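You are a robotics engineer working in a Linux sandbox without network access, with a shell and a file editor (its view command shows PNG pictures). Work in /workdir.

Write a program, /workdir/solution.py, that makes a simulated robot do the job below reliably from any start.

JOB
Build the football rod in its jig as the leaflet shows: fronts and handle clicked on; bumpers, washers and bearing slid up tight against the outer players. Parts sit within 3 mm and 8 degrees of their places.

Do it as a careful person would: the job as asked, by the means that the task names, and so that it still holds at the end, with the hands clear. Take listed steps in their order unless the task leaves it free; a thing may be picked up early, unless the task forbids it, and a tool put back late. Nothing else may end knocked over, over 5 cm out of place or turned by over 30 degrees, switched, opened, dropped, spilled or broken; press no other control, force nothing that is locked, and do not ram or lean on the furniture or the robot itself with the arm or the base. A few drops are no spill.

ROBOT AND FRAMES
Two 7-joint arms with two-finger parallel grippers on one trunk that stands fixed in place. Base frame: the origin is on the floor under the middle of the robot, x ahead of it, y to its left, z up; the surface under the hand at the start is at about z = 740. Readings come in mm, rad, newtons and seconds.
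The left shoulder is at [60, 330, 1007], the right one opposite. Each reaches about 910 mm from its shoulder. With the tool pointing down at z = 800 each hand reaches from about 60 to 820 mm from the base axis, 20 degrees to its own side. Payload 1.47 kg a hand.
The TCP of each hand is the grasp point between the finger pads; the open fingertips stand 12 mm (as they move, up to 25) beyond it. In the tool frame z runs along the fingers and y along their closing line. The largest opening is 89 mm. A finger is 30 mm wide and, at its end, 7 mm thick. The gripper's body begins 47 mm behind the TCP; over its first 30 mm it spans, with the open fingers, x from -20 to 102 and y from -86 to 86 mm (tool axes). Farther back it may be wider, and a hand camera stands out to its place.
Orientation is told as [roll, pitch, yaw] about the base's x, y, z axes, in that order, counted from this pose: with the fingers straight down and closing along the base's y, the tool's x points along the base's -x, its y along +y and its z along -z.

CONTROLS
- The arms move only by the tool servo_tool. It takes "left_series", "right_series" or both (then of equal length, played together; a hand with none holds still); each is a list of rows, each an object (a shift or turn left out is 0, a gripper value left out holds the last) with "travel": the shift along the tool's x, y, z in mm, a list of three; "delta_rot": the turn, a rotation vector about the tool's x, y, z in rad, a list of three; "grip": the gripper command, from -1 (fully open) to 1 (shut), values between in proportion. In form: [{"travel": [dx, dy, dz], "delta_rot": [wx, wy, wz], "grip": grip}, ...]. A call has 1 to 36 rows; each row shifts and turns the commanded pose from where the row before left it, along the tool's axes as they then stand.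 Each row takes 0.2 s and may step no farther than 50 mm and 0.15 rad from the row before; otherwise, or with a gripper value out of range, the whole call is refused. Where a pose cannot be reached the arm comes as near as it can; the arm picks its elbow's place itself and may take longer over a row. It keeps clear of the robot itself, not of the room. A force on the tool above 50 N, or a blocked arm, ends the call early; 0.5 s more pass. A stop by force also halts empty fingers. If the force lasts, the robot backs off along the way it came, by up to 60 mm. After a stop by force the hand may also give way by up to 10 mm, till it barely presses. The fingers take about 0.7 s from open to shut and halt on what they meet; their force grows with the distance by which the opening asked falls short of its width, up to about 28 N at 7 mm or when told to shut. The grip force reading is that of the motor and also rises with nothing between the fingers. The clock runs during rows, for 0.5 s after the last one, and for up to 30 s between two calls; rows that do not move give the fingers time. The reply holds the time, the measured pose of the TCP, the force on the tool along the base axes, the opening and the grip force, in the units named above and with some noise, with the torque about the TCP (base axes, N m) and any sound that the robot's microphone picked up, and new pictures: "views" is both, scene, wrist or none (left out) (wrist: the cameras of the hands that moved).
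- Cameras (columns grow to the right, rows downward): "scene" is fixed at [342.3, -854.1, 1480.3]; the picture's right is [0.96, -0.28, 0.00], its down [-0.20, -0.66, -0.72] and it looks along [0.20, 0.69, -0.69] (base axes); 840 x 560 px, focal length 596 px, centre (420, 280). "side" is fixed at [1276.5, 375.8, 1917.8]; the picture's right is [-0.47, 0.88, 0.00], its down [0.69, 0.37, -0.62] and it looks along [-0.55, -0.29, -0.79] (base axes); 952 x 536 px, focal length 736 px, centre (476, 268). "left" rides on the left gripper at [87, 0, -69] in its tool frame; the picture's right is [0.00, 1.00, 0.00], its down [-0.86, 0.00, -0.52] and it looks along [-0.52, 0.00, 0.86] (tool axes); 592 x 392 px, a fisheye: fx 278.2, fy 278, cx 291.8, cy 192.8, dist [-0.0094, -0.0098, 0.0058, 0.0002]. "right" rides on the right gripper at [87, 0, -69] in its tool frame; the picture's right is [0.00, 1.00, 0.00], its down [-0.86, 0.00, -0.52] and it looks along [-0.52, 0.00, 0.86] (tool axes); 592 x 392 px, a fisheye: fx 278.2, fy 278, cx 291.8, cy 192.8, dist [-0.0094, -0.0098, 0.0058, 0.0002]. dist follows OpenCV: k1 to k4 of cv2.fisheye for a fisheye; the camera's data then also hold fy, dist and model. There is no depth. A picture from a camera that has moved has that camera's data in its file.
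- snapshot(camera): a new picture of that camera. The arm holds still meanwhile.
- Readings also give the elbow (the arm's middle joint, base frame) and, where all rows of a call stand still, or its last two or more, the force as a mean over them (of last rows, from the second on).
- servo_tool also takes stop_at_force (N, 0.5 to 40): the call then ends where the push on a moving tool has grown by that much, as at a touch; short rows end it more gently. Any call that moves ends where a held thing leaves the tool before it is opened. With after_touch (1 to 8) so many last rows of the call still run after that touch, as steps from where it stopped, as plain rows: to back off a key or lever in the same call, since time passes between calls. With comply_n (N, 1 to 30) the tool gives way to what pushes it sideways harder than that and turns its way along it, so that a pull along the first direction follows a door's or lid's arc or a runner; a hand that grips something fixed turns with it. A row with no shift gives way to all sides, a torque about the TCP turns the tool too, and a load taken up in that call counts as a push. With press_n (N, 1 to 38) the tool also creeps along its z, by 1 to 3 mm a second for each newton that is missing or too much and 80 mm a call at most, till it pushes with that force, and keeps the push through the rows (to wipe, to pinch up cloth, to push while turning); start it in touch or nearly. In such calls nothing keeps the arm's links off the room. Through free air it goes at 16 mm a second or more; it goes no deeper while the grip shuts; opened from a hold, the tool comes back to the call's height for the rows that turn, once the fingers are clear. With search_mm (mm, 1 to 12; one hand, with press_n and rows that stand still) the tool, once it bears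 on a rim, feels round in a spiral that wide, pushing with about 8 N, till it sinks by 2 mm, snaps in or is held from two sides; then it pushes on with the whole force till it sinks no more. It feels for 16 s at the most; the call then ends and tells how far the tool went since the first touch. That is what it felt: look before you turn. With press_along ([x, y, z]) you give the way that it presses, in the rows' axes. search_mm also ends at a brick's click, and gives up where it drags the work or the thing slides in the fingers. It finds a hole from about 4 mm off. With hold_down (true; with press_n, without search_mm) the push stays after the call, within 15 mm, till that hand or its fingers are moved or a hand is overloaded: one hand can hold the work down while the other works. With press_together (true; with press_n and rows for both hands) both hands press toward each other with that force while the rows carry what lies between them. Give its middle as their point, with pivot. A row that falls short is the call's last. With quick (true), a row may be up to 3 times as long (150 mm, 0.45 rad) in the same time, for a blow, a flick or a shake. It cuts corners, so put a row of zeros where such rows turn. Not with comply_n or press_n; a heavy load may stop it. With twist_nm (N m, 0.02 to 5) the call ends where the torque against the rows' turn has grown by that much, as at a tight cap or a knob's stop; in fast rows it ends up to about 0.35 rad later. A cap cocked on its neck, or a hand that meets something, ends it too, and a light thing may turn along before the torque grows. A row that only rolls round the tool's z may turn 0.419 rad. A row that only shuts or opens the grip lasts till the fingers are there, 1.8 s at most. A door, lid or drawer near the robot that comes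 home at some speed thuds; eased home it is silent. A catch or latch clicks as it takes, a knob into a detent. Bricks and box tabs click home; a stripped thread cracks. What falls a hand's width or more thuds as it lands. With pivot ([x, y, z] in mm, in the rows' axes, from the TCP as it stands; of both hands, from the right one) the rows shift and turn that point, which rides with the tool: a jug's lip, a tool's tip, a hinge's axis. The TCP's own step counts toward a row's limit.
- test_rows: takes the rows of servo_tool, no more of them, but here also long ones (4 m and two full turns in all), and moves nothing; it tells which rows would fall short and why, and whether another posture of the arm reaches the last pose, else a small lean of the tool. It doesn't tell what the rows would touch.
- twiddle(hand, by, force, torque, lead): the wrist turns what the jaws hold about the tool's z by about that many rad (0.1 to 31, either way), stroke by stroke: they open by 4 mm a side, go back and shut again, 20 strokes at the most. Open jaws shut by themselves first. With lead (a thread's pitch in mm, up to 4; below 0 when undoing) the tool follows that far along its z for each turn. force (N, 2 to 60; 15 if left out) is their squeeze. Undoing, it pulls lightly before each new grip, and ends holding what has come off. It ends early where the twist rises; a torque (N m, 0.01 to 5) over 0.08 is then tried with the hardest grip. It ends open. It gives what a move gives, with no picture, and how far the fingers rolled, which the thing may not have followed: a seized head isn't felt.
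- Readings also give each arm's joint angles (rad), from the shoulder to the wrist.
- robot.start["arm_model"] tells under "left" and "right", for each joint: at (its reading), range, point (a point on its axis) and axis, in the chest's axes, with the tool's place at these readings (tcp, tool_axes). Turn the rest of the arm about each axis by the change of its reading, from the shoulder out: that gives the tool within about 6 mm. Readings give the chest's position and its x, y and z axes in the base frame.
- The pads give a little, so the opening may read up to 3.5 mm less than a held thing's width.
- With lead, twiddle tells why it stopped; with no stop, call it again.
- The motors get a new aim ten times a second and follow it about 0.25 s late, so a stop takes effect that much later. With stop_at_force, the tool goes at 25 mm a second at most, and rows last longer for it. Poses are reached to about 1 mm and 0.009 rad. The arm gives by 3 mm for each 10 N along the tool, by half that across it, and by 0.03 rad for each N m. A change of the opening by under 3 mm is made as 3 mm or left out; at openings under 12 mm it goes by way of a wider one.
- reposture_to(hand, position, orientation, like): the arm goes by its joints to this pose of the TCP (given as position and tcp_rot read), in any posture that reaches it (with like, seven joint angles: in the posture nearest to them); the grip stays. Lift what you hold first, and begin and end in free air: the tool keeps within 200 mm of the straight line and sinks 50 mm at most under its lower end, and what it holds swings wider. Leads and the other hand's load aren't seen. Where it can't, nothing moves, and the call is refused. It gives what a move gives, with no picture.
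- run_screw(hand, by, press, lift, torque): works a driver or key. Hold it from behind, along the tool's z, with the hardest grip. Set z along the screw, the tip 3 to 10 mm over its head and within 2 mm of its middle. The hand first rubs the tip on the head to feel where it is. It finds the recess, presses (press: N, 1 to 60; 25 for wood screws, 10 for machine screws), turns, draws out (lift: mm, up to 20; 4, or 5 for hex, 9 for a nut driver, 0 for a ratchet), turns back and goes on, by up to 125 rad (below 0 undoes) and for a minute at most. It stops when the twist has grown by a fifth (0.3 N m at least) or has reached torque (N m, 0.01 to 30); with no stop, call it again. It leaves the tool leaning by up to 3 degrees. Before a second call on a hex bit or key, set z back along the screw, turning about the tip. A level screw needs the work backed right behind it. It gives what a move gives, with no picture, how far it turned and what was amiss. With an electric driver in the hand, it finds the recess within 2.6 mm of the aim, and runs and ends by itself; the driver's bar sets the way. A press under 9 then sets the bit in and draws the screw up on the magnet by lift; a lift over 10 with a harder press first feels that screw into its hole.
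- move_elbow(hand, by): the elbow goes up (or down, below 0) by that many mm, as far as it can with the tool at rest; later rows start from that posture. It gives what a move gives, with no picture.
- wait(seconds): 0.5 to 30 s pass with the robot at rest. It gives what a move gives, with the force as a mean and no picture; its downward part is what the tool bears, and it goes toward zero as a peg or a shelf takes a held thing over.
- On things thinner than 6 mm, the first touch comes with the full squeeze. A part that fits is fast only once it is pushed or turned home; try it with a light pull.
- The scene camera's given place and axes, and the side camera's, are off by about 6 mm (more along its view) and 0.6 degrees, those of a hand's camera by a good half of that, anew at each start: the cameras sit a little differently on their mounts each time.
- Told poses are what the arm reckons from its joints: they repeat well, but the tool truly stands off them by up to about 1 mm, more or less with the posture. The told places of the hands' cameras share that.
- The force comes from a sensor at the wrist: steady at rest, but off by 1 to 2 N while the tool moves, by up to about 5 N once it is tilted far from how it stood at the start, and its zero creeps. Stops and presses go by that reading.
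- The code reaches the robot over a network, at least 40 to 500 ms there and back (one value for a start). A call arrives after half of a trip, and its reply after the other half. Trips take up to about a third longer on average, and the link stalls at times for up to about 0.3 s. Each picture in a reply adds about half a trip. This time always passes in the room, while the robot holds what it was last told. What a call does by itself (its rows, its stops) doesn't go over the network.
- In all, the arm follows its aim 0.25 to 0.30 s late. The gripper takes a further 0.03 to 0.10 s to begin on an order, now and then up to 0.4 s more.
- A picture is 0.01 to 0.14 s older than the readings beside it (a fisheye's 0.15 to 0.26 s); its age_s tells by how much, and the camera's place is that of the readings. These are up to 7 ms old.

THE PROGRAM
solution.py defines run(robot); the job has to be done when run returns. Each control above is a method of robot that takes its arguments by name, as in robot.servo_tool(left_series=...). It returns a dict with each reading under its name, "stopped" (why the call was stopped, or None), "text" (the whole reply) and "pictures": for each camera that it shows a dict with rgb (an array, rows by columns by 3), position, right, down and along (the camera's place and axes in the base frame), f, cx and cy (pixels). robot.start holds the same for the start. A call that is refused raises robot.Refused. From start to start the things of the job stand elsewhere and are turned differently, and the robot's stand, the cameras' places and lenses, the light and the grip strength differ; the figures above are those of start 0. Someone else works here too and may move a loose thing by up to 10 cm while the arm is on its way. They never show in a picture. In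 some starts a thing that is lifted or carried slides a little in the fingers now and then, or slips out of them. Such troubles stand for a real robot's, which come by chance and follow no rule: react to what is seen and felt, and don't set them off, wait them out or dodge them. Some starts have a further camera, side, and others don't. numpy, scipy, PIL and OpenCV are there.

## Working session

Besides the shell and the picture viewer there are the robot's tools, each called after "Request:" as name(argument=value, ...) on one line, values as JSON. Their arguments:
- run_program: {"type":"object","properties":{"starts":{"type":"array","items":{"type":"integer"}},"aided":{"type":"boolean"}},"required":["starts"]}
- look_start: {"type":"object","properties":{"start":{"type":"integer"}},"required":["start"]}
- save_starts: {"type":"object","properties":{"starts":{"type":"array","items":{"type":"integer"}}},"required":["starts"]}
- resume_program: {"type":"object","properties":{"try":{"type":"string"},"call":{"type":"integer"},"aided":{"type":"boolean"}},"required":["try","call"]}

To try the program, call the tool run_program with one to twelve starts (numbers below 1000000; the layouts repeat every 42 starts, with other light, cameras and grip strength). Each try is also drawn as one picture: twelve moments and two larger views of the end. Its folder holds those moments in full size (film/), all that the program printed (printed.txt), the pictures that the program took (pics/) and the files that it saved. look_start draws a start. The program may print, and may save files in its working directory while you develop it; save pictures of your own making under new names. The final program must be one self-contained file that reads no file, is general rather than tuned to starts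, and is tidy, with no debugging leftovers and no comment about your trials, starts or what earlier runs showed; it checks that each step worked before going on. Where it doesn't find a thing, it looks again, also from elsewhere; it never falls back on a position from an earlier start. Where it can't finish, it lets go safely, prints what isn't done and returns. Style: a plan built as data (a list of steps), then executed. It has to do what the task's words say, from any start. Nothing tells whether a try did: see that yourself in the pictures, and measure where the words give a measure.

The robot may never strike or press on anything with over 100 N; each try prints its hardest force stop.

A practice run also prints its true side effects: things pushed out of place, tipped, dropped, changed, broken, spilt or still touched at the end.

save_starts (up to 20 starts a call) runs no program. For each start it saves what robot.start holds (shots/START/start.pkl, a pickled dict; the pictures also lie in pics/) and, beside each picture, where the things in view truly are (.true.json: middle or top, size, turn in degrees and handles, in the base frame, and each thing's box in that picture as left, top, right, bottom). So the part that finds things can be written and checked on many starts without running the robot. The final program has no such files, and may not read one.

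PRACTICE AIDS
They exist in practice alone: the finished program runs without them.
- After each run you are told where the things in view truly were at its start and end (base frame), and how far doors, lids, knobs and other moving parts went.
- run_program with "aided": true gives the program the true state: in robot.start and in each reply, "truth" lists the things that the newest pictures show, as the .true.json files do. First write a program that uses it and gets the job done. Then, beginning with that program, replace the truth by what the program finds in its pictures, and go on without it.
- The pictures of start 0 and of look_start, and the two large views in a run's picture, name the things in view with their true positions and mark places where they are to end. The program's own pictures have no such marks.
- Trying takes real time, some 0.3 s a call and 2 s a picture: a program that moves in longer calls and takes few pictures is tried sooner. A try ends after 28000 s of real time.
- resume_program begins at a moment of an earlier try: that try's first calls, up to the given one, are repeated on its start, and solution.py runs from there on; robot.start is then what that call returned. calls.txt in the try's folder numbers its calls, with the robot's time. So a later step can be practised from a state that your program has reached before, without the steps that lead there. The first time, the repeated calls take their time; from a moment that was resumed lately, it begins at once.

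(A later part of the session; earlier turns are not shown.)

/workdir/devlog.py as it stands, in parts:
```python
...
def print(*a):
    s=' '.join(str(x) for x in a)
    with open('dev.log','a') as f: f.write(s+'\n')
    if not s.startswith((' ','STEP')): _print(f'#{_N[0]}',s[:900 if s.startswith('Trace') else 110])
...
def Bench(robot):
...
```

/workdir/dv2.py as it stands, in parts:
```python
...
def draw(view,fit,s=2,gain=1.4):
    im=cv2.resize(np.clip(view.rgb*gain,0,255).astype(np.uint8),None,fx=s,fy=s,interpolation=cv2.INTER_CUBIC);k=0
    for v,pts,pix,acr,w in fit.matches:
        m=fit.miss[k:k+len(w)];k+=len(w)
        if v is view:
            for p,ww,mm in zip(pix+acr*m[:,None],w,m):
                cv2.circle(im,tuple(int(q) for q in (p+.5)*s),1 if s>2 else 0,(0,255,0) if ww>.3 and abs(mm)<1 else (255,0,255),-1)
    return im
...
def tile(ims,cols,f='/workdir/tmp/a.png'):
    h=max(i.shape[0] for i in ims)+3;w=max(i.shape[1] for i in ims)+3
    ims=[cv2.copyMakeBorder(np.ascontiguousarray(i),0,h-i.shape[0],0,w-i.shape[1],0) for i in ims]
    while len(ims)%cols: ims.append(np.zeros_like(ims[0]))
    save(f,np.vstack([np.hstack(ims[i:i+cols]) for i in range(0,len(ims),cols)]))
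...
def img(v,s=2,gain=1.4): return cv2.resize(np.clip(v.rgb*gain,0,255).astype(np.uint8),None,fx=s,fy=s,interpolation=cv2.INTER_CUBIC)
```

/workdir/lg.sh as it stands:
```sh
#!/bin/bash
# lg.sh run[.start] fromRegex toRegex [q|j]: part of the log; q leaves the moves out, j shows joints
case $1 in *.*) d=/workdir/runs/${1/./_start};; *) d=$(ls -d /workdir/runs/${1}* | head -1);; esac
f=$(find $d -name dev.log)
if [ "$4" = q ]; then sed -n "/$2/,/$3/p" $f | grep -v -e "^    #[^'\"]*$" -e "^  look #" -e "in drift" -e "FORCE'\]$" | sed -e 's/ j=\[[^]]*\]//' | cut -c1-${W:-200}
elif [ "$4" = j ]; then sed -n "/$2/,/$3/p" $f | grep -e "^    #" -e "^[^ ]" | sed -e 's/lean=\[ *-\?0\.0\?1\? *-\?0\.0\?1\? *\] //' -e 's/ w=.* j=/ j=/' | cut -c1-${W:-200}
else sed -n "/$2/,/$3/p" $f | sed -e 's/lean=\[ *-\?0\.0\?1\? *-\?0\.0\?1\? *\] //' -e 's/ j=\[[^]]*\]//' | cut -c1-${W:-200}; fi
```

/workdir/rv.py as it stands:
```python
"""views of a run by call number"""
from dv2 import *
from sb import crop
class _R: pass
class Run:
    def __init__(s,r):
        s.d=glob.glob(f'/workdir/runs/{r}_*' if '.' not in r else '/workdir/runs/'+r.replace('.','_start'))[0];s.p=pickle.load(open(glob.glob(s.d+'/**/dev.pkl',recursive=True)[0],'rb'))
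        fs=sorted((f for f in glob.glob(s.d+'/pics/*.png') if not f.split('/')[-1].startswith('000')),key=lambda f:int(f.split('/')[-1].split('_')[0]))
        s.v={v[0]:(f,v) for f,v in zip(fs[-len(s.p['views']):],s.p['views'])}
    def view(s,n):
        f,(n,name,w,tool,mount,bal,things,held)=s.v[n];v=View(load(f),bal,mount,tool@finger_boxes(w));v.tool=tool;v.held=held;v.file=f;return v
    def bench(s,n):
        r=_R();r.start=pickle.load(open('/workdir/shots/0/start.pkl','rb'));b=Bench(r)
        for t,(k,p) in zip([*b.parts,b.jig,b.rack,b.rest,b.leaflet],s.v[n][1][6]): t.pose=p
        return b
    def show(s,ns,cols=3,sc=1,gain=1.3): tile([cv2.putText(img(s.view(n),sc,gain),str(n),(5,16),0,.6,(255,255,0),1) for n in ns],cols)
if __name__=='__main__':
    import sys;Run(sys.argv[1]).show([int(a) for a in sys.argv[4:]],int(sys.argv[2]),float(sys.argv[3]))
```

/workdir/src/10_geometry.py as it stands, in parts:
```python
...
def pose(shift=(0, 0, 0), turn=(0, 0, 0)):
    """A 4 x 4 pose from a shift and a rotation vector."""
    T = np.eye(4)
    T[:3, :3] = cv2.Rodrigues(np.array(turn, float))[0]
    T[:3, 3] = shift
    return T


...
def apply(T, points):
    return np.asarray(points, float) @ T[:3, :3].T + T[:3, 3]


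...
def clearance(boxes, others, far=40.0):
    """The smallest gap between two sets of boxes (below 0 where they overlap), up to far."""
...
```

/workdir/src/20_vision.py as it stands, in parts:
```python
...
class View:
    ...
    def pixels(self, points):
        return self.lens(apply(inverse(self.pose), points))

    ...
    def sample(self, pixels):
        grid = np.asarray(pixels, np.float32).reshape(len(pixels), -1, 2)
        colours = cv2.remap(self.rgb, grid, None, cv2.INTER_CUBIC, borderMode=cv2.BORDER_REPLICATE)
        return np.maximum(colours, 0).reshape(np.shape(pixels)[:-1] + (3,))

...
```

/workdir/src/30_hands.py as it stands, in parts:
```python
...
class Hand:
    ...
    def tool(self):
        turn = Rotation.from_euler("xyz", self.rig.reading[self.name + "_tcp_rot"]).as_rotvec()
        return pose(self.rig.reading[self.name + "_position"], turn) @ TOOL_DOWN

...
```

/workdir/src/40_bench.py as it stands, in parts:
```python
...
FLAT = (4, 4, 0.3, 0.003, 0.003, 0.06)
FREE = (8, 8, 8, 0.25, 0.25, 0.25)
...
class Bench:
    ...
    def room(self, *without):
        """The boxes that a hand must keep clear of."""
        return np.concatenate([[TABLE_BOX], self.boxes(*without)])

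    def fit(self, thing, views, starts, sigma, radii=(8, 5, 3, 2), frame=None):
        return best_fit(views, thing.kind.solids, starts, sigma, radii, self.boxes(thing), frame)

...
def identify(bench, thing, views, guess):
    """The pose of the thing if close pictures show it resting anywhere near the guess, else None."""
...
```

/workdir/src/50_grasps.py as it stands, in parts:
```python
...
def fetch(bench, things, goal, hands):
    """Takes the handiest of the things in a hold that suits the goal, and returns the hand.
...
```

Request:
run_program(starts=[6,12,0,1,8,9], aided=true)

```text
start 6: the program ran to its end; ended at 823 s after 484 calls; force stops 0; side effects: none; picture: runs/021_start6/film.png
truly, at the start (base frame, mm): player back middle [557.0, -214.0, 747.0], turned -78.0 degrees; player back middle [467.0, -299.0, 747.0], turned -99.0 degrees; player back middle [541.0, -422.0, 747.0], turned 98.0 degrees; football rod middle [788.0, 36.0, 772.0], turned 179.0 degrees; rod washer middle [681.0, 156.0, 764.0], turned -180.0 degrees; rod bumper middle [682.0, 106.0, 763.0], turned -179.0 degrees; rod bumper middle [682.0, 41.0, 763.0], turned -180.0 degrees; rod washer middle [683.0, -9.0, 764.0], turned -179.0 degrees; rod bearing middle [683.0, -64.0, 767.0], turned -179.0 degrees; player front middle [705.0, 262.0, 747.0], turned -12.0 degrees; player front middle [491.0, 411.0, 747.0], turned 105.0 degrees; player front middle [712.0, 438.0, 747.0], turned 14.0 degrees; rod handle middle [684.0, -179.0, 764.0], turned -179.0 degrees; fittings rack middle [682.0, -34.0, 749.0], turned -89.0 degrees
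truly, at the end (base frame, mm): player back middle [582.0, -150.0, 789.0], turned -90.0 degrees; player back middle [582.0, 221.0, 789.0], turned -90.0 degrees; player back middle [582.0, 36.0, 789.0], turned -90.0 degrees; football rod middle [596.0, -74.0, 796.0], turned 0.0 degrees; rod washer middle [595.0, 266.0, 795.0], turned 180.0 degrees; rod bumper middle [595.0, 251.0, 795.0], turned 180.0 degrees; rod bumper middle [596.0, -180.0, 795.0], turned -180.0 degrees; rod washer middle [596.0, -194.0, 795.0], turned -180.0 degrees; rod bearing middle [596.0, -213.0, 795.0], turned 180.0 degrees; player front middle [582.0, -150.0, 803.0], turned -90.0 degrees; player front middle [582.0, 221.0, 803.0], turned -90.0 degrees; player front middle [582.0, 36.0, 803.0], turned -90.0 degrees; rod handle middle [597.0, -439.0, 795.0], turned 179.0 degrees
#484 The football rod is built.

start 12: the program ran to its end; ended at 1202 s after 622 calls; force stops 0; side effects: none; picture: runs/021_start12/film.png
truly, at the start (base frame, mm): player back middle [625.0, -381.0, 747.0], turned -58.0 degrees; player back middle [623.0, -215.0, 747.0], turned 101.0 degrees; player back middle [466.0, -107.0, 747.0], turned -110.0 degrees; football rod middle [778.0, 46.0, 772.0], turned -179.0 degrees; rod washer middle [682.0, 302.0, 764.0], turned -177.0 degrees; rod bumper middle [685.0, 252.0, 763.0], turned -177.0 degrees; rod bumper middle [688.0, 187.0, 763.0], turned -177.0 degrees; rod washer middle [690.0, 137.0, 764.0], turned -177.0 degrees; rod bearing middle [693.0, 82.0, 767.0], turned -177.0 degrees; player front middle [479.0, 437.0, 747.0], turned -171.0 degrees; player front middle [820.0, 518.0, 747.0], turned 172.0 degrees; player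 front middle [619.0, 560.0, 747.0], turned -124.0 degrees; rod handle middle [698.0, -33.0, 764.0], turned -177.0 degrees; fittings rack middle [690.0, 112.0, 749.0], turned -87.0 degrees
truly, at the end (base frame, mm): player back middle [582.0, 135.0, 789.0], turned -90.0 degrees; player back middle [582.0, -50.0, 789.0], turned -90.0 degrees; player back middle [581.0, 320.0, 789.0], turned -90.0 degrees; football rod middle [596.0, 25.0, 796.0], turned 180.0 degrees; rod washer middle [596.0, -95.0, 795.0], turned 175.0 degrees; rod bumper middle [595.0, 349.0, 795.0], turned 180.0 degrees; rod bumper middle [596.0, -80.0, 795.0], turned 180.0 degrees; rod washer middle [595.0, 364.0, 795.0], turned -178.0 degrees; rod bearing middle [596.0, -113.0, 796.0], turned 176.0 degrees; player front middle [582.0, -50.0, 803.0], turned -90.0 degrees; player front middle [582.0, 320.0, 803.0], turned -91.0 degrees; player front middle [582.0, 135.0, 803.0], turned -90.0 degrees; rod handle middle [596.0, -340.0, 795.0], turned 180.0 degrees
#177 click the middle front on: the front slipped out of the fingers
#257 slide the left bumper on: the bumper slipped out of the fingers
#622 The football rod is built.

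start 0: the program ran to its end; ended at 999 s after 522 calls; force stops 0; side effects: none; picture: runs/021_start0/film.png
truly, at the start (base frame, mm): player back middle [746.0, -385.0, 747.0], turned 106.0 degrees; player back middle [517.0, -341.0, 747.0], turned -123.0 degrees; player back middle [548.0, -515.0, 747.0], turned 50.0 degrees; football rod middle [740.0, -70.0, 772.0], turned -179.0 degrees; rod washer middle [640.0, 98.0, 764.0], turned -180.0 degrees; rod bumper middle [640.0, 48.0, 763.0], turned -180.0 degrees; rod bumper middle [640.0, -17.0, 763.0], turned -180.0 degrees; rod washer middle [640.0, -67.0, 764.0], turned -180.0 degrees; rod bearing middle [640.0, -122.0, 767.0], turned -180.0 degrees; player front middle [501.0, 346.0, 747.0], turned 167.0 degrees; player front middle [635.0, 265.0, 747.0], turned -30.0 degrees; player front middle [636.0, 369.0, 747.0], turned 80.0 degrees; rod handle middle [640.0, -237.0, 764.0], turned -180.0 degrees; fittings rack middle [639.0, -92.0, 749.0], turned -90.0 degrees; rod rest middle [739.0, -70.0, 756.0], turned -89.0 degrees
truly, at the end (base frame, mm): player back middle [532.0, -200.0, 789.0], turned -90.0 degrees; player back middle [532.0, 170.0, 789.0], turned -90.0 degrees; player back middle [532.0, -15.0, 789.0], turned -90.0 degrees; football rod middle [546.0, -125.0, 796.0], turned 0.0 degrees; rod washer middle [546.0, 214.0, 795.0], turned 0.0 degrees; rod bumper middle [546.0, 199.0, 795.0], turned 1.0 degrees; rod bumper middle [547.0, -230.0, 795.0], turned 1.0 degrees; rod washer middle [547.0, -245.0, 795.0], turned 0.0 degrees; rod bearing middle [546.0, -263.0, 795.0], turned -180.0 degrees; player front middle [532.0, -200.0, 803.0], turned -91.0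 degrees; player front middle [532.0, -15.0, 803.0], turned -90.0 degrees; player front middle [532.0, 170.0, 803.0], turned -90.0 degrees; rod handle middle [547.0, -490.0, 795.0], turned 180.0 degrees
truly, parts that move: air scrubber filter door turns from 0 (shut) to 110 (open) degrees: 0 at the start, 0 to 0 on the way, 0 at the end
#54 lay the left back in its nest: the back slipped out of the fingers
#77 lay the middle back in its nest: the back is not where it was
#90 lay the middle back in its nest: the back slipped out of the fingers
#182 click the right front on: the front slipped out of the fingers
#522 The football rod is built.

start 1: the program ran to its end; ended at 1004 s after 564 calls; force stops 0; side effects: none; picture: runs/021_start1/film.png
truly, at the start (base frame, mm): player back middle [659.0, -424.0, 747.0], turned 19.0 degrees; player back middle [516.0, -483.0, 747.0], turned 46.0 degrees; player back middle [472.0, -366.0, 747.0], turned -111.0 degrees; football rod middle [739.0, -96.0, 772.0], turned 179.0 degrees; rod washer middle [645.0, 147.0, 764.0], turned -179.0 degrees; rod bumper middle [646.0, 97.0, 763.0], turned -179.0 degrees; rod bumper middle [647.0, 32.0, 763.0], turned -179.0 degrees; rod washer middle [648.0, -18.0, 764.0], turned -179.0 degrees; rod bearing middle [649.0, -73.0, 767.0], turned -179.0 degrees; player front middle [628.0, 291.0, 747.0], turned 156.0 degrees; player front middle [414.0, 258.0, 747.0], turned -20.0 degrees; player front middle [592.0, 469.0, 747.0], turned -20.0 degrees; rod handle middle [651.0, -188.0, 764.0], turned -179.0 degrees; fittings rack middle [648.0, -43.0, 749.0], turned -89.0 degrees
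truly, at the end (base frame, mm): player back middle [532.0, 170.0, 789.0], turned -90.0 degrees; player back middle [532.0, -200.0, 789.0], turned -90.0 degrees; player back middle [532.0, -14.0, 789.0], turned -90.0 degrees; football rod middle [546.0, -125.0, 796.0], turned 180.0 degrees; rod washer middle [545.0, 214.0, 795.0], turned 179.0 degrees; rod bumper middle [545.0, 199.0, 795.0], turned 179.0 degrees; rod bumper middle [547.0, -230.0, 795.0], turned 180.0 degrees; rod washer middle [547.0, -244.0, 795.0], turned 177.0 degrees; rod bearing middle [547.0, -263.0, 795.0], turned 178.0 degrees; player front middle [532.0, 170.0, 803.0], turned -90.0 degrees; player front middle [532.0, -200.0, 803.0], turned -90.0 degrees; player front middle [532.0, -14.0, 803.0], turned -90.0 degrees; rod handle middle [548.0, -490.0, 795.0], turned 179.0 degrees
#60 lay the left back in its nest: the fingers met something beside the back
#74 lay the left back in its nest: the back slipped out of the fingers
#91 lay the left back in its nest: the back could not be carried on (None)
#112 lay the left back in its nest: the back is not where it was
#250 click the middle front on: the front slipped out of the fingers
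#564 The football rod is built.

start 8: the program ran to its end; ended at 4277 s after 1681 calls; force stops 0; side effects: none; picture: runs/021_start8/film.png
truly, at the start (base frame, mm): player back middle [382.0, -229.0, 747.0], turned -171.0 degrees; player back middle [586.0, -288.0, 747.0], turned -99.0 degrees; player back middle [530.0, -426.0, 747.0], turned 29.0 degrees; football rod middle [739.0, 52.0, 772.0], turned 180.0 degrees; rod washer middle [640.0, 222.0, 764.0], turned -175.0 degrees; rod bumper middle [645.0, 173.0, 763.0], turned -175.0 degrees; rod bumper middle [651.0, 108.0, 763.0], turned -175.0 degrees; rod washer middle [655.0, 58.0, 764.0], turned -175.0 degrees; rod bearing middle [661.0, 3.0, 767.0], turned -175.0 degrees; player front middle [360.0, 203.0, 747.0], turned 141.0 degrees; player front middle [610.0, 391.0, 747.0], turned 30.0 degrees; player front middle [469.0, 519.0, 747.0], turned 28.0 degrees; rod handle middle [671.0, -111.0, 764.0], turned -175.0 degrees; fittings rack middle [656.0, 33.0, 749.0], turned -85.0 degrees; rod rest middle [739.0, 52.0, 756.0], turned -90.0 degrees
truly, at the end (base frame, mm): player back middle [532.0, 270.0, 789.0], turned -90.0 degrees; player back middle [532.0, -100.0, 789.0], turned -90.0 degrees; player back middle [532.0, 85.0, 789.0], turned -90.0 degrees; football rod middle [546.0, -25.0, 796.0], turned 180.0 degrees; rod washer middle [546.0, 314.0, 795.0], turned 180.0 degrees; rod bumper middle [546.0, 299.0, 795.0], turned 180.0 degrees; rod bumper middle [546.0, -130.0, 795.0], turned -179.0 degrees; rod washer middle [546.0, -145.0, 795.0], turned -2.0 degrees; rod bearing middle [546.0, -163.0, 795.0], turned -177.0 degrees; player front middle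 [532.0, -100.0, 803.0], turned -89.0 degrees; player front middle [532.0, 270.0, 803.0], turned -90.0 degrees; player front middle [532.0, 85.0, 803.0], turned -89.0 degrees; rod handle middle [546.0, -390.0, 795.0], turned 179.0 degrees
truly, parts that move: air scrubber filter door turns from 0 (shut) to 110 (open) degrees: 0 at the start, 0 to 0 on the way, 0 at the end
#632 click the handle on: a handle is nowhere to be seen
#818 click the handle on: a handle is nowhere to be seen
#1006 click the handle on: a handle is nowhere to be seen
#1146 click the handle on: a handle is nowhere to be seen
#1300 click the handle on: a handle is nowhere to be seen
#1449 click the handle on: a handle is nowhere to be seen
#1587 click the handle on: a handle is nowhere to be seen
#1681 The football rod is built.

start 9: the program ran to its end; ended at 810 s after 454 calls; force stops 0; side effects: none; picture: runs/021_start9/film.png
truly, at the start (base frame, mm): player back middle [602.0, -199.0, 747.0], turned -93.0 degrees; player back middle [681.0, -311.0, 747.0], turned -119.0 degrees; player back middle [469.0, -325.0, 747.0], turned 71.0 degrees; football rod middle [793.0, 14.0, 772.0], turned -180.0 degrees; rod washer middle [710.0, 217.0, 764.0], turned -177.0 degrees; rod bumper middle [713.0, 168.0, 763.0], turned -177.0 degrees; rod bumper middle [716.0, 103.0, 763.0], turned -177.0 degrees; rod washer middle [719.0, 53.0, 764.0], turned -177.0 degrees; rod bearing middle [723.0, -2.0, 767.0], turned -177.0 degrees; player front middle [442.0, 377.0, 747.0], turned 144.0 degrees; player front middle [688.0, 366.0, 747.0], turned -179.0 degrees; player front middle [427.0, 515.0, 747.0], turned 79.0 degrees; rod handle middle [729.0, -117.0,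 764.0], turned -177.0 degrees; fittings rack middle [720.0, 28.0, 749.0], turned -87.0 degrees
truly, at the end (base frame, mm): player back middle [582.0, 270.0, 789.0], turned -90.0 degrees; player back middle [582.0, -100.0, 789.0], turned -90.0 degrees; player back middle [582.0, 85.0, 789.0], turned -90.0 degrees; football rod middle [596.0, -24.0, 796.0], turned 180.0 degrees; rod washer middle [596.0, 315.0, 795.0], turned 180.0 degrees; rod bumper middle [596.0, 300.0, 795.0], turned 180.0 degrees; rod bumper middle [596.0, -129.0, 795.0], turned -180.0 degrees; rod washer middle [596.0, -144.0, 795.0], turned 180.0 degrees; rod bearing middle [596.0, -163.0, 795.0], turned 180.0 degrees; player front middle [582.0, -100.0, 803.0], turned -89.0 degrees; player front middle [582.0, 270.0, 803.0], turned -90.0 degrees; player front middle [582.0, 85.0, 803.0], turned -90.0 degrees; rod handle middle [595.0, -389.0, 795.0], turned 179.0 degrees
#454 The football rod is built.
```

```bash
cd /workdir; ls runs/021_start8; W=185 ./lg.sh 021.8 "STEP 18" "STEP 19" q | head -24; echo ...;  W=185 ./lg.sh 021.8 "STEP 18" "STEP 19" q | tail -22
```

```text
calls.txt
dev.log
dev.pkl
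film
film.png
pics
printed.txt
solution.py
STEP 18 click the handle on after call 472 t=917 cpu=73
  plan_grasp: right handle [ 672. -111.] cost 0.54 tool [ 0.  0. 16.] [ 0. -0.  0.] yaw -1.6 open 46.0
  fit handle in refit a=0.44/209 d=[ 1.   0.1 -0. ] [0.  0.  0.1] at [ 672.5 -110.9  764. ] truth [673.0, -111.0, 764.0] yaw -175.0 tilt 90 err [-0.5  0.1 -0. ]
  candidates: [[604.0, -83.0, 759.0], [681.0, -116.0, 761.0]] (2s)
  examine: False (4s)
  examine: False (5s)
  candidates: [] (2s)
  candidates: [[677.0, -112.0, 758.0], [726.0, -131.0, 757.0]] (2s)
  examine: False (3s)
  candidates: [[672.0, -103.0, 752.0]] (2s)
  candidates: [[655.0, -50.0, 756.0], [637.0, 141.0, 755.0], [652.0, 1.0, 756.0]] (2s)
  examine: False (5s)
  examine: False (5s)
  candidates: [[699.0, -153.0, 759.0], [505.0, -130.0, 755.0], [504.0, -132.0, 761.0]] (2s)
  examine: False (5s)
  examine: False (4s)
  candidates: [[592.0, 120.0, 752.0]] (2s)
  examine: False (5s)
  candidates: [[185.0, 179.0, 758.0], [171.0, -180.0, 759.0], [462.0, 51.0, 754.0]] (2s)
  examine: False (2s)
  examine: False (2s)
  candidates: [] (2s)
  candidates: [] (2s)
  candidates: [[468.0, 120.0, 757.0], [638.0, 171.0, 754.0]] (2s)
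...
    #1587 4073s r n=20  p=[158.6 246.7 874.2] yaw=-3.01 lean=[-0.  0.] w=59.7 g=0.0 F=[-0.2 0.2 1.0] ['right hand out of reach, approached as far as the arm can: row 18 (row 18: the arm
  examine: False
click the handle on: a handle is nowhere to be seen
    #1588 4074s r n=3  p=[158.7 246.4 874.5] yaw=-3.01 lean=[0. 0.] w=59.7 g=0.0 F=[-0.4 0.4 1.1] ['right hand out of reach, approached as far as the arm can: row 1 (row 1: the arm woul
  candidates: [] (2s)
  examine: False (4s)
  candidates: [] (2s)
  candidates: [] (2s)
  candidates: [] (2s)
  candidates: [[176.0, -654.0, 757.0], [172.0, -314.0, 756.0]] (2s)
  examine: False (2s)
    #1615 4142s l n=20  p=[172.1 -187.6 880.6] yaw=2.89 lean=[0.01 0.  ] w=59.7 g=0.0 F=[0.1 0.3 0.3] ['left hand out of reach, approached as far as the arm can: row 17 (row 17: the arm
  examine: False
    #1616 4143s l n=3  p=[172.4 -187.6 886.8] yaw=2.89 lean=[0.01 0.  ] w=59.7 g=0.0 F=[0.4 0.1 0.1] ['left hand out of reach, approached as far as the arm can: row 1 (row 1: the arm wo
  candidates: [[694.0, -142.0, 758.0], [504.0, -127.0, 756.0]] (2s)
  examine: handle at [ 672.2 -112.4  768.2] x[1.   0.07 0.03] y[-0.07  1.   -0.  ] truth [673.0, -111.0, 764.0] yaw -175.0 tilt 90 err [-0.8 -1.4  4.2] (4s)
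  plan_grasp: right handle [ 672. -112.] cost 0.48 tool [ 0. -3. 15.] [ 0.2 -0.   0. ] yaw -1.6 open 46.0
  fit handle in refit a=0.72/191 d=[2.2 2.3 0. ] [ 0.  -0.   2.2] at [ 674.4 -110.1  768.2] truth [673.0, -111.0, 764.0] yaw -175.0 tilt 90 err [1.4 0.9 4.2]
  look_at_load: [0.46 0.78 0.9 ] in tool [-1.1  0.7 19.4] handle at [ 546.9 -472.   792.9] x[ 1.  0. -0.] y[-0.  1. -0.] truth [546.0, -472.0, 793.0] yaw -178.0 tilt 90 err [ 0.9  0.  -
  fit rod in fit_rod a=0.93/73 d=[ 0.3  1.5 -0.1] [-0. -0.  0.] at [545.9 -24.  796. ] truth [546.0, -25.0, 796.0] yaw 180.0 tilt 90 err [-0.1  1.   0. ]
    #1647 4218s r n=2  p=[545.0 -390.4 815.4] yaw=-1.57 lean=[ 0.2 -0. ] w=32.1 g=28.3 F=[-0.4 -11.9 -1.5] ['heard: snap']
STEP 19 see that the right side is still tight after call 1652 t=4225 cpu=746
```

```bash
cd /workdir && W=185 ./lg.sh 021.1 "STEP 6" "STEP 7" q | head -60
```

```text
STEP 6 lay the left back in its nest after call 39 t=74 cpu=17
  plan_grasp: right back [ 471. -365.] cost 0.32 tool [ 8.  0. 27.] [ 0. -0.  0.] yaw 3.1 open 48.0
  plan_grasp: right back [ 514. -481.] cost 0.34 tool [ 8.  0. 27.] [ 0. -0.  0.] yaw 3.1 open 48.0
  plan_grasp: right back [ 657. -423.] cost 0.41 tool [ 8.  0. 27.] [ 0. -0.  0.] yaw 3.1 open 48.0
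  fit back in refit a=0.84/190 d=[ 1.  -0.4  0. ] [0.  0.  0.1] at [ 472. -365.  740.] truth [472.0, -366.0, 747.0] yaw -111.0 tilt 0 err [-0.  1. -0.]
  fit back in refit a=0.02/167 d=[-2.  5. -0.] [-0.  -0.   2.4] at [ 470. -360.  740.] truth [519.0, -404.0, 748.0] yaw -110.0 tilt 0 err [-49.  44.  -1.]
  candidates: [[519.0, -404.0, 738.0], [519.0, -404.0, 738.0], [519.0, -403.0, 756.0]] (2s)
  examine: back at [ 519.2 -403.8  739.8] x[ 0.94 -0.34  0.  ] y[0.34 0.94 0.  ] truth [519.0, -404.0, 748.0] yaw -110.0 tilt 0 err [ 0.2  0.2 -1.2] (4s)
  fit back in refit a=0.89/165 d=[ 1.2 -1.1  0.1] [0.  0.  0.1] at [ 514.8 -481.9  740.1] truth [516.0, -483.0, 747.0] yaw 46.0 tilt 0 err [-1.2  1.1  0.1]
lay the left back in its nest: the fingers met something beside the back
  plan_grasp: right back [ 519. -404.] cost 0.42 tool [ 8.  0. 27.] [ 0. -0.  0.] yaw 3.1 open 48.0
  plan_grasp: right back [ 515. -482.] cost 0.34 tool [ 8.  0. 27.] [ 0. -0.  0.] yaw 3.1 open 48.0
  plan_grasp: right back [ 657. -423.] cost 0.41 tool [ 8.  0. 27.] [ 0. -0.  0.] yaw 3.1 open 48.0
  fit back in refit a=0.95/188 d=[-0.2 -0.1  0.1] [-0.  -0.  -0.2] at [ 514.6 -482.   740.1] truth [516.0, -483.0, 747.0] yaw 46.0 tilt 0 err [-1.4  1.   0.1]
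    #68 140s r n=13  p=[541.4 128.8 825.6] yaw=3.14 lean=[0.01 0.  ] w=0.0 g=20.3 F=[-0.2 0.2 -0.7] ['stopped in row 10 (right hand): the held thing left the tool']
  candidates: [[520.0, 104.0, 747.0]] (2s)
  examine: back at [522.3 104.6 751.8] x[ 1.    0.02 -0.  ] y[-0.02  1.   -0.  ] truth [523.0, 104.0, 760.0] yaw -89.0 tilt 0 err [-0.7  0.6 -1.2] (9s)
lay the left back in its nest: the back slipped out of the fingers
  plan_grasp: right back [ 519. -404.] cost 0.42 tool [ 8.  0. 27.] [ 0. -0.  0.] yaw 3.1 open 48.0
  plan_grasp: left back [522. 105.] cost 0.68 tool [ 8.  0. 27.] [ 0. -0.  0.] yaw 3.1 open 48.0
  plan_grasp: right back [ 657. -423.] cost 0.41 tool [ 8.  0. 27.] [ 0. -0.  0.] yaw 3.1 open 48.0
  fit back in refit a=0.86/187 d=[ 1.2 -0.1  0. ] [-0.  -0.  -0.1] at [ 657.7 -423.1  740. ] truth [659.0, -424.0, 747.0] yaw 19.0 tilt 0 err [-1.3  0.9  0. ]
lay the left back in its nest: the back could not be carried on (None)
  lower: high 6.9
  plan_grasp: right back [ 519. -404.] cost 0.42 tool [ 8.  0. 27.] [ 0. -0.  0.] yaw 3.1 open 48.0
  plan_grasp: left back [522. 105.] cost 0.68 tool [ 8.  0. 27.] [ 0. -0.  0.] yaw 3.1 open 48.0
  plan_grasp: left back [352.  -7.] cost 0.33 tool [ 8.  0. 27.] [ 0. -0.  0.] yaw 3.1 open 48.0
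  fit back in refit a=0.35/196 d=[ 0.5  1.  -0. ] [ 0.  -0.  -0.1] at [352.9  -6.1 746.8] truth [352.0, -10.0, 748.0] yaw 0.0 tilt 0 err [0.9 3.9 5.8]
  candidates: [[353.0, -9.0, 741.0], [353.0, -9.0, 755.0]] (1s)
  examine: back at [352.7  -9.4 740. ] x[0. 1. 0.] y[-1.  0. -0.] truth [352.0, -10.0, 748.0] yaw 0.0 tilt 0 err [ 0.7  0.6 -1. ] (4s)
lay the left back in its nest: the back is not where it was
  plan_grasp: right back [ 519. -404.] cost 0.42 tool [ 8.  0. 27.] [ 0. -0.  0.] yaw 3.1 open 48.0
  plan_grasp: left back [522. 105.] cost 0.68 tool [ 8.  0. 27.] [ 0. -0.  0.] yaw 3.1 open 48.0
  plan_grasp: right back [353.  -9.] cost 0.33 tool [ 8.  0. 27.] [ 0. -0.  0.] yaw 3.1 open 48.0
  fit back in refit a=0.89/188 d=[-1.7  0.8  0. ] [-0.  0.  0.] at [351.1  -8.6 740. ] truth [352.0, -10.0, 748.0] yaw 0.0 tilt 0 err [-0.9  1.4 -1. ]
  look_at_load: [0.63 0.73 0.71] in tool [-7.8 -0.4 25.1] back at [532.7 170.3 800. ] x[ 1.   -0.    0.01] y[0. 1. 0.] truth [532.0, 169.0, 806.0] yaw -90.0 tilt 0 err [0.6 1.3 1. ] (3s
  lower: high 1.4
  fit back in check_half a=0.74/199 d=[0.  0.4 0.2] [ 0.2  1.  -0.1] at [530.5 171.7 782.2] truth [532.0, 171.0, 789.0] yaw -90.0 tilt 0 err [-1.4  0.6  0.2]
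STEP 7 lay the middle back in its nest after call 132 t=278 cpu=45
```

```bash
cd /workdir && W=200 ./lg.sh 021.1 "STEP 6" "STEP 7" | grep -E "^    #(8[4-9]|9[0-9]|10[0-3]) " ; W=185 ./lg.sh 021.8 "STEP 18" "STEP 19" | grep "look #" | head -6; for s in 0 1 6 8 9 12; do grep -h "fit handle in refit" runs/021_start$s/dev.log | cut -c1-40 | head -1; done
```

```text
    #84 183s r n=36  p=[393.6 -160.1 785.0] yaw=-1.24 w=34.0 g=27.7 F=[-0.6 0.4 -0.8] 
    #85 191s r n=36  p=[449.3 64.9 796.4] yaw=3.14 w=34.0 g=27.7 F=[-0.3 0.4 -0.9] 
    #86 195s r n=14  p=[545.0 155.6 820.0] yaw=-3.12 lean=[-0.04 -0.01] w=41.6 g=27.5 F=[-0.6 -22.1 0.2] 
    #87 raise_elbow right p=[545. 156. 820.]
    #88 197s r n=1  p=[545.0 155.6 820.0] yaw=-3.12 lean=[-0.04 -0.01] w=41.6 g=28.1 F=[-0.6 -21.9 0.0] 
    #89 raise_elbow right p=[545. 156. 820.]
    #90 199s r n=1  p=[545.1 155.6 820.0] yaw=-3.12 lean=[-0.04 -0.01] w=41.6 g=27.5 F=[-0.6 -22.0 0.2] 
    #91 raise_elbow right p=[545. 156. 820.]
    #92 208s r n=36  p=[363.9 14.7 784.4] yaw=-1.57 w=34.0 g=26.8 F=[-0.4 0.2 -0.9] 
    #93 209s r n=3  p=[350.6 0.4 779.5] yaw=-1.58 w=34.0 g=27.2 F=[-0.2 0.0 -0.6] 
    #94 210s r n=1  p=[351.5 1.0 773.7] yaw=-1.57 w=34.0 g=27.5 F=[-0.5 0.2 -0.7] 
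    #95 210s r n=1  p=[351.4 0.9 773.7] yaw=-1.58 w=34.0 g=27.9 F=[-0.3 0.4 -0.6] 
    #96 211s r n=1  p=[352.1 1.4 775.0] yaw=-1.58 w=34.0 g=27.1 F=[-0.3 0.1 -0.6] 
    #97 212s r n=1  p=[352.2 1.3 773.6] yaw=-1.58 w=34.0 g=27.1 F=[-0.3 0.3 -0.4] 
    #98 213s r n=6 saf p=[352.4 1.4 773.1] yaw=-1.57 w=34.0 g=27.4 F=[0.0 0.3 -0.1] ['stopped in row 3 (right hand): FORCE']
    #99 214s r n=1  p=[352.5 1.6 773.0] yaw=-1.57 w=43.5 g=0.0 F=[-0.1 0.3 -0.5] 
    #100 215s r n=3  p=[352.0 0.5 818.1] yaw=-1.57 w=43.5 g=0.0 F=[-0.1 0.3 -0.8] 
    #101 217s r n=4  p=[352.5 0.9 979.8] yaw=-1.57 w=43.5 g=0.0 F=[-0.4 0.0 -1.0] 
    #102 swing right p=[ 330. -480.  980.]
    #103 220s r n=1  p=[330.1 -479.9 979.4] yaw=-1.57 w=43.5 g=0.0 F=[0.0 0.1 -0.6] 
  look #474 right by take/fetch w=45.6
  look #476 right by look_at/search w=59.7
  look #478 right by look_at/examine w=59.7
  look #480 right by look_at/examine w=59.7
  look #482 right by look_at/examine w=59.7
  look #484 right by look_at/examine w=59.7
  fit handle in refit a=0.64/198 d=[ 0.4
  fit handle in refit a=0.57/198 d=[-0.1
  fit handle in refit a=0.64/197 d=[ 0.3
  fit handle in refit a=0.44/209 d=[ 1. 
  fit handle in refit a=0.65/208 d=[ 0.9
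  fit handle in refit a=0.48/203 d=[ 1.2
```

```bash
cd /workdir && cat dv2.py | head -50; cat > m35.py <<'E'
from rv import *
import re
ims=[]
for r in ['021.8','021.9','021.1','021.0','021.6','021.12']:
    R=Run(r);L=open(R.d+'/dev.log').read()
    n=int(re.findall(r'look #(\d+) \w+ by take/fetch[^\n]*\n  fit handle',L)[0])
    v=R.view(n);b=R.bench(n);T=b.fittings[5].pose
    p=v.pixels(T[:3,3]).astype(int);im=img(v,1,1.3)
    ims.append(im[max(p[1]-150,0):max(p[1]-150,0)+300,p[0]-100:p[0]+100].copy())
    c=v.sample(v.pixels(apply(T,[(0,y,15) for y in (-30,0,30)]))).mean(0);t=c.sum()+25
    print(r,n,c.round(),((c[0]-c[1])/t).round(3),((c[1]-c[2])/t).round(3),R.v[n][1][5].round(2))
tile(ims,6)
E
python m35.py
```

```text
from dv import load,save,truth,glob,json,pickle
import glob as _g
for f in sorted(_g.glob('/workdir/src/[0-9]*.py')): exec(compile(open(f).read(),f,'exec'))
def draw(view,fit,s=2,gain=1.4):
    im=cv2.resize(np.clip(view.rgb*gain,0,255).astype(np.uint8),None,fx=s,fy=s,interpolation=cv2.INTER_CUBIC);k=0
    for v,pts,pix,acr,w in fit.matches:
        m=fit.miss[k:k+len(w)];k+=len(w)
        if v is view:
            for p,ww,mm in zip(pix+acr*m[:,None],w,m):
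                cv2.circle(im,tuple(int(q) for q in (p+.5)*s),1 if s>2 else 0,(0,255,0) if ww>.3 and abs(mm)<1 else (255,0,255),-1)
    return im
ML,MR=np.load('/workdir/tmp/M0l.npy'),np.load('/workdir/tmp/M0r.npy')
def V0(run,n):
    f=glob.glob(f'/workdir/runs/{run}_start0/pics/{n:03d}_*.png')[0];p=load(f);return View(p,white_balance(load(f"/workdir/shots/0/pics/000_{f.split("_")[-1]}")),ML if 'left' in f else MR if 'right' in f else np.eye(4))
def grid(v,cx,cy,z,hx,hy,s=6,step=10,gain=1.8):
    A,B=np.meshgrid(np.arange(hx,-hx,-1/s),np.arange(hy,-hy,-1/s),indexing='ij')
    im=np.clip(v.sample(v.pixels(np.stack([cx+A,cy+B,np.full_like(A,z)],-1)))*gain,0,255).astype(np.uint8)
    for a in np.arange(-hx//step*step+step,hx,step): im[int((hx-a)*s),::4]=(255,0,0) if a==0 else (255,255,0)
    for b in np.arange(-hy//step*step+step,hy,step): im[::4,int((hy-b)*s)]=(255,0,0) if b==0 else (255,255,0)
    return im
def tile(ims,cols,f='/workdir/tmp/a.png'):
    h=max(i.shape[0] for i in ims)+3;w=max(i.shape[1] for i in ims)+3
    ims=[cv2.copyMakeBorder(np.ascontiguousarray(i),0,h-i.shape[0],0,w-i.shape[1],0) for i in ims]
    while len(ims)%cols: ims.append(np.zeros_like(ims[0]))
    save(f,np.vstack([np.hstack(ims[i:i+cols]) for i in range(0,len(ims),cols)]))
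CAM=pose((87,0,-69));CAM[:3,:3]=np.array([[0,1,0],[-.8556,0,-.5177],[-.5177,0,.8556]]).T
def VW(run,n,w):
    v=V0(run,n);v.tool=v.told@inverse(CAM);v.blockers=list(v.tool@finger_boxes(w));return v
def wire(im,v,boxes,s,col=(0,255,255)):
    for B in boxes:
        c=apply(B,corners((-1,1),(-1,1),(-1,1)))
        for i in range(8):
            for k in (1,2,4):
                if not i&k:
                    p=v.pixels(np.linspace(c[i],c[i|k],10));cv2.polylines(im,[((p+.5)*s).astype(np.int32)],False,col,1)
    return im
def img(v,s=2,gain=1.4): return cv2.resize(np.clip(v.rgb*gain,0,255).astype(np.uint8),None,fx=s,fy=s,interpolation=cv2.INTER_CUBIC)
021.8 474 [142. 105.  77.] 0.105 0.082 [1.06 0.99 0.95]
021.9 412 [87. 63. 42.] 0.11 0.096 [1.12 1.   0.87]
021.1 509 [91. 64. 42.] 0.123 0.099 [1.12 1.01 0.86]
021.0 466 [96. 68. 45.] 0.118 0.099 [1.13 1.   0.87]
021.6 440 [98. 70. 46.] 0.12 0.101 [1.14 1.   0.85]
021.12 565 [87. 61. 40.] 0.119 0.1 [1.13 1.   0.87]
```

View /workdir/tmp/a.png

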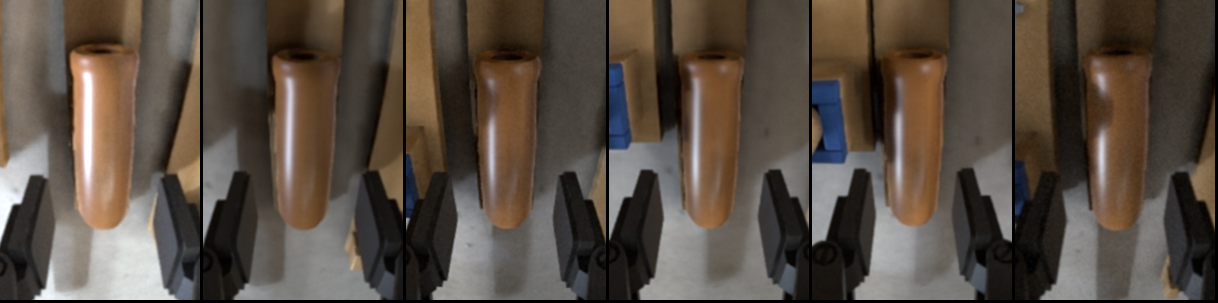

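```bash
cd /workdir && cat > m35.py <<'E'
from rv import *
import re
ims=[]
for r in ['021.8','021.9','021.1','021.0']:
    R=Run(r);L=open(R.d+'/dev.log').read()
    n=int(re.findall(r'look #(\d+) \w+ by take/fetch[^\n]*\n  fit handle',L)[0])
    v=R.view(n);b=R.bench(n);th=b.fittings[5];T=th.pose
    f=b.fit(th,[v],T,FLAT,(14,8,5,3,2),pose(T[:3,3]))
    p=v.pixels(T[:3,3]).astype(int);im=draw(v,f,3,1.4)
    ims.append(im[3*(p[1]-100):3*(p[1]+110),3*(p[0]-50):3*(p[0]+50)].copy())
    print(r,f.agreement,f.pose[:3,3])
tile(ims,6)
E
python m35.py
```

```text
021.8 0.4354066985645933 [ 672.48405826 -110.9040627   763.97194734]
021.9 0.6538461538461539 [ 732.36477267 -118.0626034   764.01997388]
021.1 0.5656565656565656 [ 650.20272616 -189.30087354  764.02883374]
021.0 0.6414141414141414 [ 640.06860064 -237.72214008  764.02792906]
```

View /workdir/tmp/a.png

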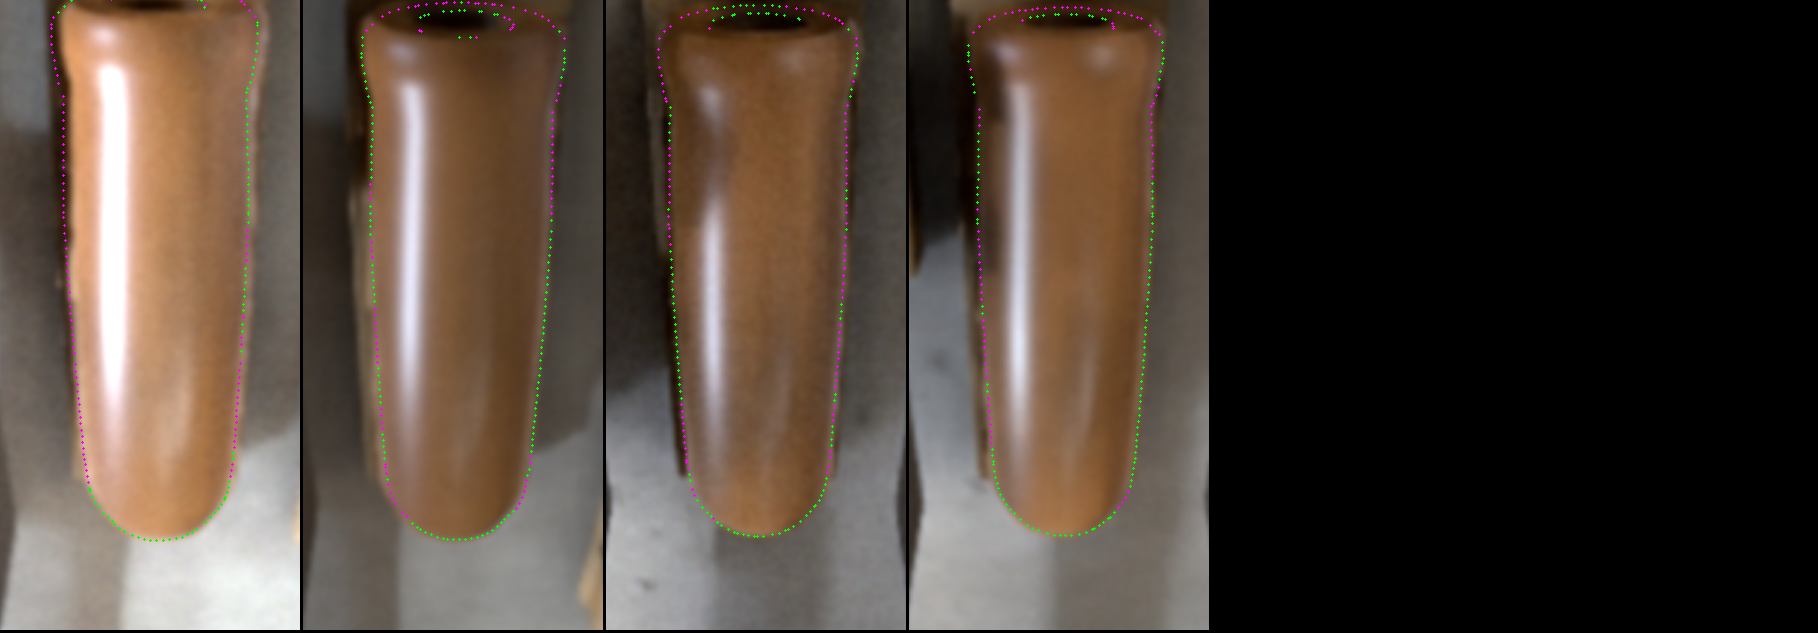

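```bash
cd /workdir && cat > m36.py <<'E'
import rv,sys,re,dv2
from rv import *
G=dv2.__dict__
old=G['contrast']
def make(mode):
    def c(inside,outside,colour):
        if colour!='brown' or mode==0: return old(inside,outside,colour)
        r,g,b=np.moveaxis(inside,-1,0);t=r+g+b+25;red,yel=(r-g)/t,(g-b)/t
        gate=np.clip((red-0.035)/0.03,0,1)*np.clip((red-yel+0.03)/0.03,0,1)*np.clip((0.2-red)/0.04,0,1)
        ch=np.hypot(old(inside,outside,'light'),old(inside,outside,'warm'))
        if mode==1: return np.minimum(1.6*ch,1)*gate
        if mode==2: return np.maximum(old(inside,outside,colour),np.minimum(ch,1)*gate)
        if mode==3: return np.minimum(ch+np.maximum(old(inside,outside,colour),0),1)*gate
    return c
def job(a):
    mode,kind,r,ns=a
    G['contrast']=make(mode)
    R=Run(r);b=R.bench(ns[0]);th=b.fittings[5];vs=[R.view(n) for n in ns]
    if kind=='refit':
        T=th.pose;f=b.fit(th,vs,T,FLAT,(14,8,5,3,2),pose(T[:3,3]))
        t=[t for t in R.p['truth'][ns[0]] if 'handle' in t['name']][0]['centre']
        return f'{f.agreement:.2f}/{f.all_round:.2f} e{np.abs(f.pose[:2,3]-t[:2]).max():.1f}'
    SC=[];_f=Bench.fit
    def lf(s,th,views,T,sig,*a,**k):
        f=_f(s,th,views,T,sig,*a,**k)
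        if sig is FREE and f.count>40 and abs(clearance(f.pose@th.kind.boxes,s.room(th),7))<7: SC.append((f.all_round-20/f.count,f.pose))
        return f
    Bench.fit=lf
    g=pose(vs[0].eye+170*vs[0].tool[:3,:3]@np.array([-.34,0,.94]));identify(b,th,vs,g);Bench.fit=_f
    if not SC: return '-'
    s,T=max(SC,key=lambda x:x[0]);d=np.linalg.norm(T[:3,3]-(673,-111,764))
    return f'{s:.2f}'+(f'*{d:.0f}' if d<25 else '')
if __name__=='__main__':
    from multiprocessing import Pool
    P=Pool(6)
    pos=[]
    for r in ['021.8','021.9','021.1','021.0','021.6','021.12','019.4','019.2']:
        L=open(Run(r).d+'/dev.log').read();pos.append((r,[int(re.findall(r'look #(\d+) \w+ by take/fetch[^\n]*\n  fit handle',L)[0])]))
    L=open(Run('021.8').d+'/dev.log').read();ns=[int(n) for n in re.findall(r'look #(\d+) \w+ by look_at/examine',L)][:24]
    for m in range(4):
        print(m,*P.map(job,[(m,'refit',r,n) for r,n in pos]))
        print(m,*P.map(job,[(m,'id','021.8',list(p)) for p in zip(ns[::2],ns[1::2])]),flush=True)
E
nproc; python m36.py
```

```text
2multiprocessing.pool.RemoteTraceback: 
"""
Traceback (most recent call last):
  File "/workdir/m36.py", line 21, in job
    t=[t for t in R.p['truth'][ns[0]] if 'handle' in t['name']][0]['centre']
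                  ~~~^^^^^^^^^
KeyError: 'truth'
"""

The above exception was the direct cause of the following exception:

Traceback (most recent call last):
  File "/workdir/m36.py", line 41, in <module>
    print(m,*P.map(job,[(m,'refit',r,n) for r,n in pos]))
             ~~~~~^^^^^^^^^^^^^^^^^^^^^^^^^^^^^^^^^^^^^^
KeyError: 'truth'
```

```bash
cd /workdir && sed -i "s/,'019.4','019.2'\]/]/; s/Pool(6)/Pool(2)/" m36.py && time python m36.py
```

```text
0 0.44/0.57 e0.5 0.65/0.60 e2.4 0.57/0.64 e1.8 0.64/0.63 e0.7 0.64/0.64 e0.6 0.48/0.60 e0.3
0 - 0.27*10 0.14 0.15*20 0.20 0.19*16 - 0.11 0.17 0.14 0.23 0.20
1 0.81/0.84 e1.1 0.83/0.80 e1.6 0.89/0.86 e1.7 0.81/0.82 e0.7 0.78/0.73 e0.3 0.79/0.77 e0.7
1 0.23 0.80*0 - 0.27 0.38 0.69*2 - 0.17 -0.01 -0.04 0.25 0.24
2 0.81/0.84 e1.1 0.77/0.73 e1.7 0.85/0.84 e1.7 0.86/0.82 e0.7 0.86/0.82 e0.3 0.75/0.74 e0.5
2 0.07 0.50*4 0.22 0.22 0.35 0.51*2 - 0.17 0.15 0.14 0.20 0.28
3 0.82/0.83 e1.1 0.78/0.70 e2.0 0.85/0.84 e1.7 0.87/0.82 e0.7 0.86/0.81 e0.4 0.80/0.79 e0.4
3 0.06 0.57*4 0.31*14 0.22 0.36 0.64*2 - 0.21 -0.05 -0.05 0.17 0.19
real	3m3.033s
user	5m53.905s
sys	0m3.345s
```

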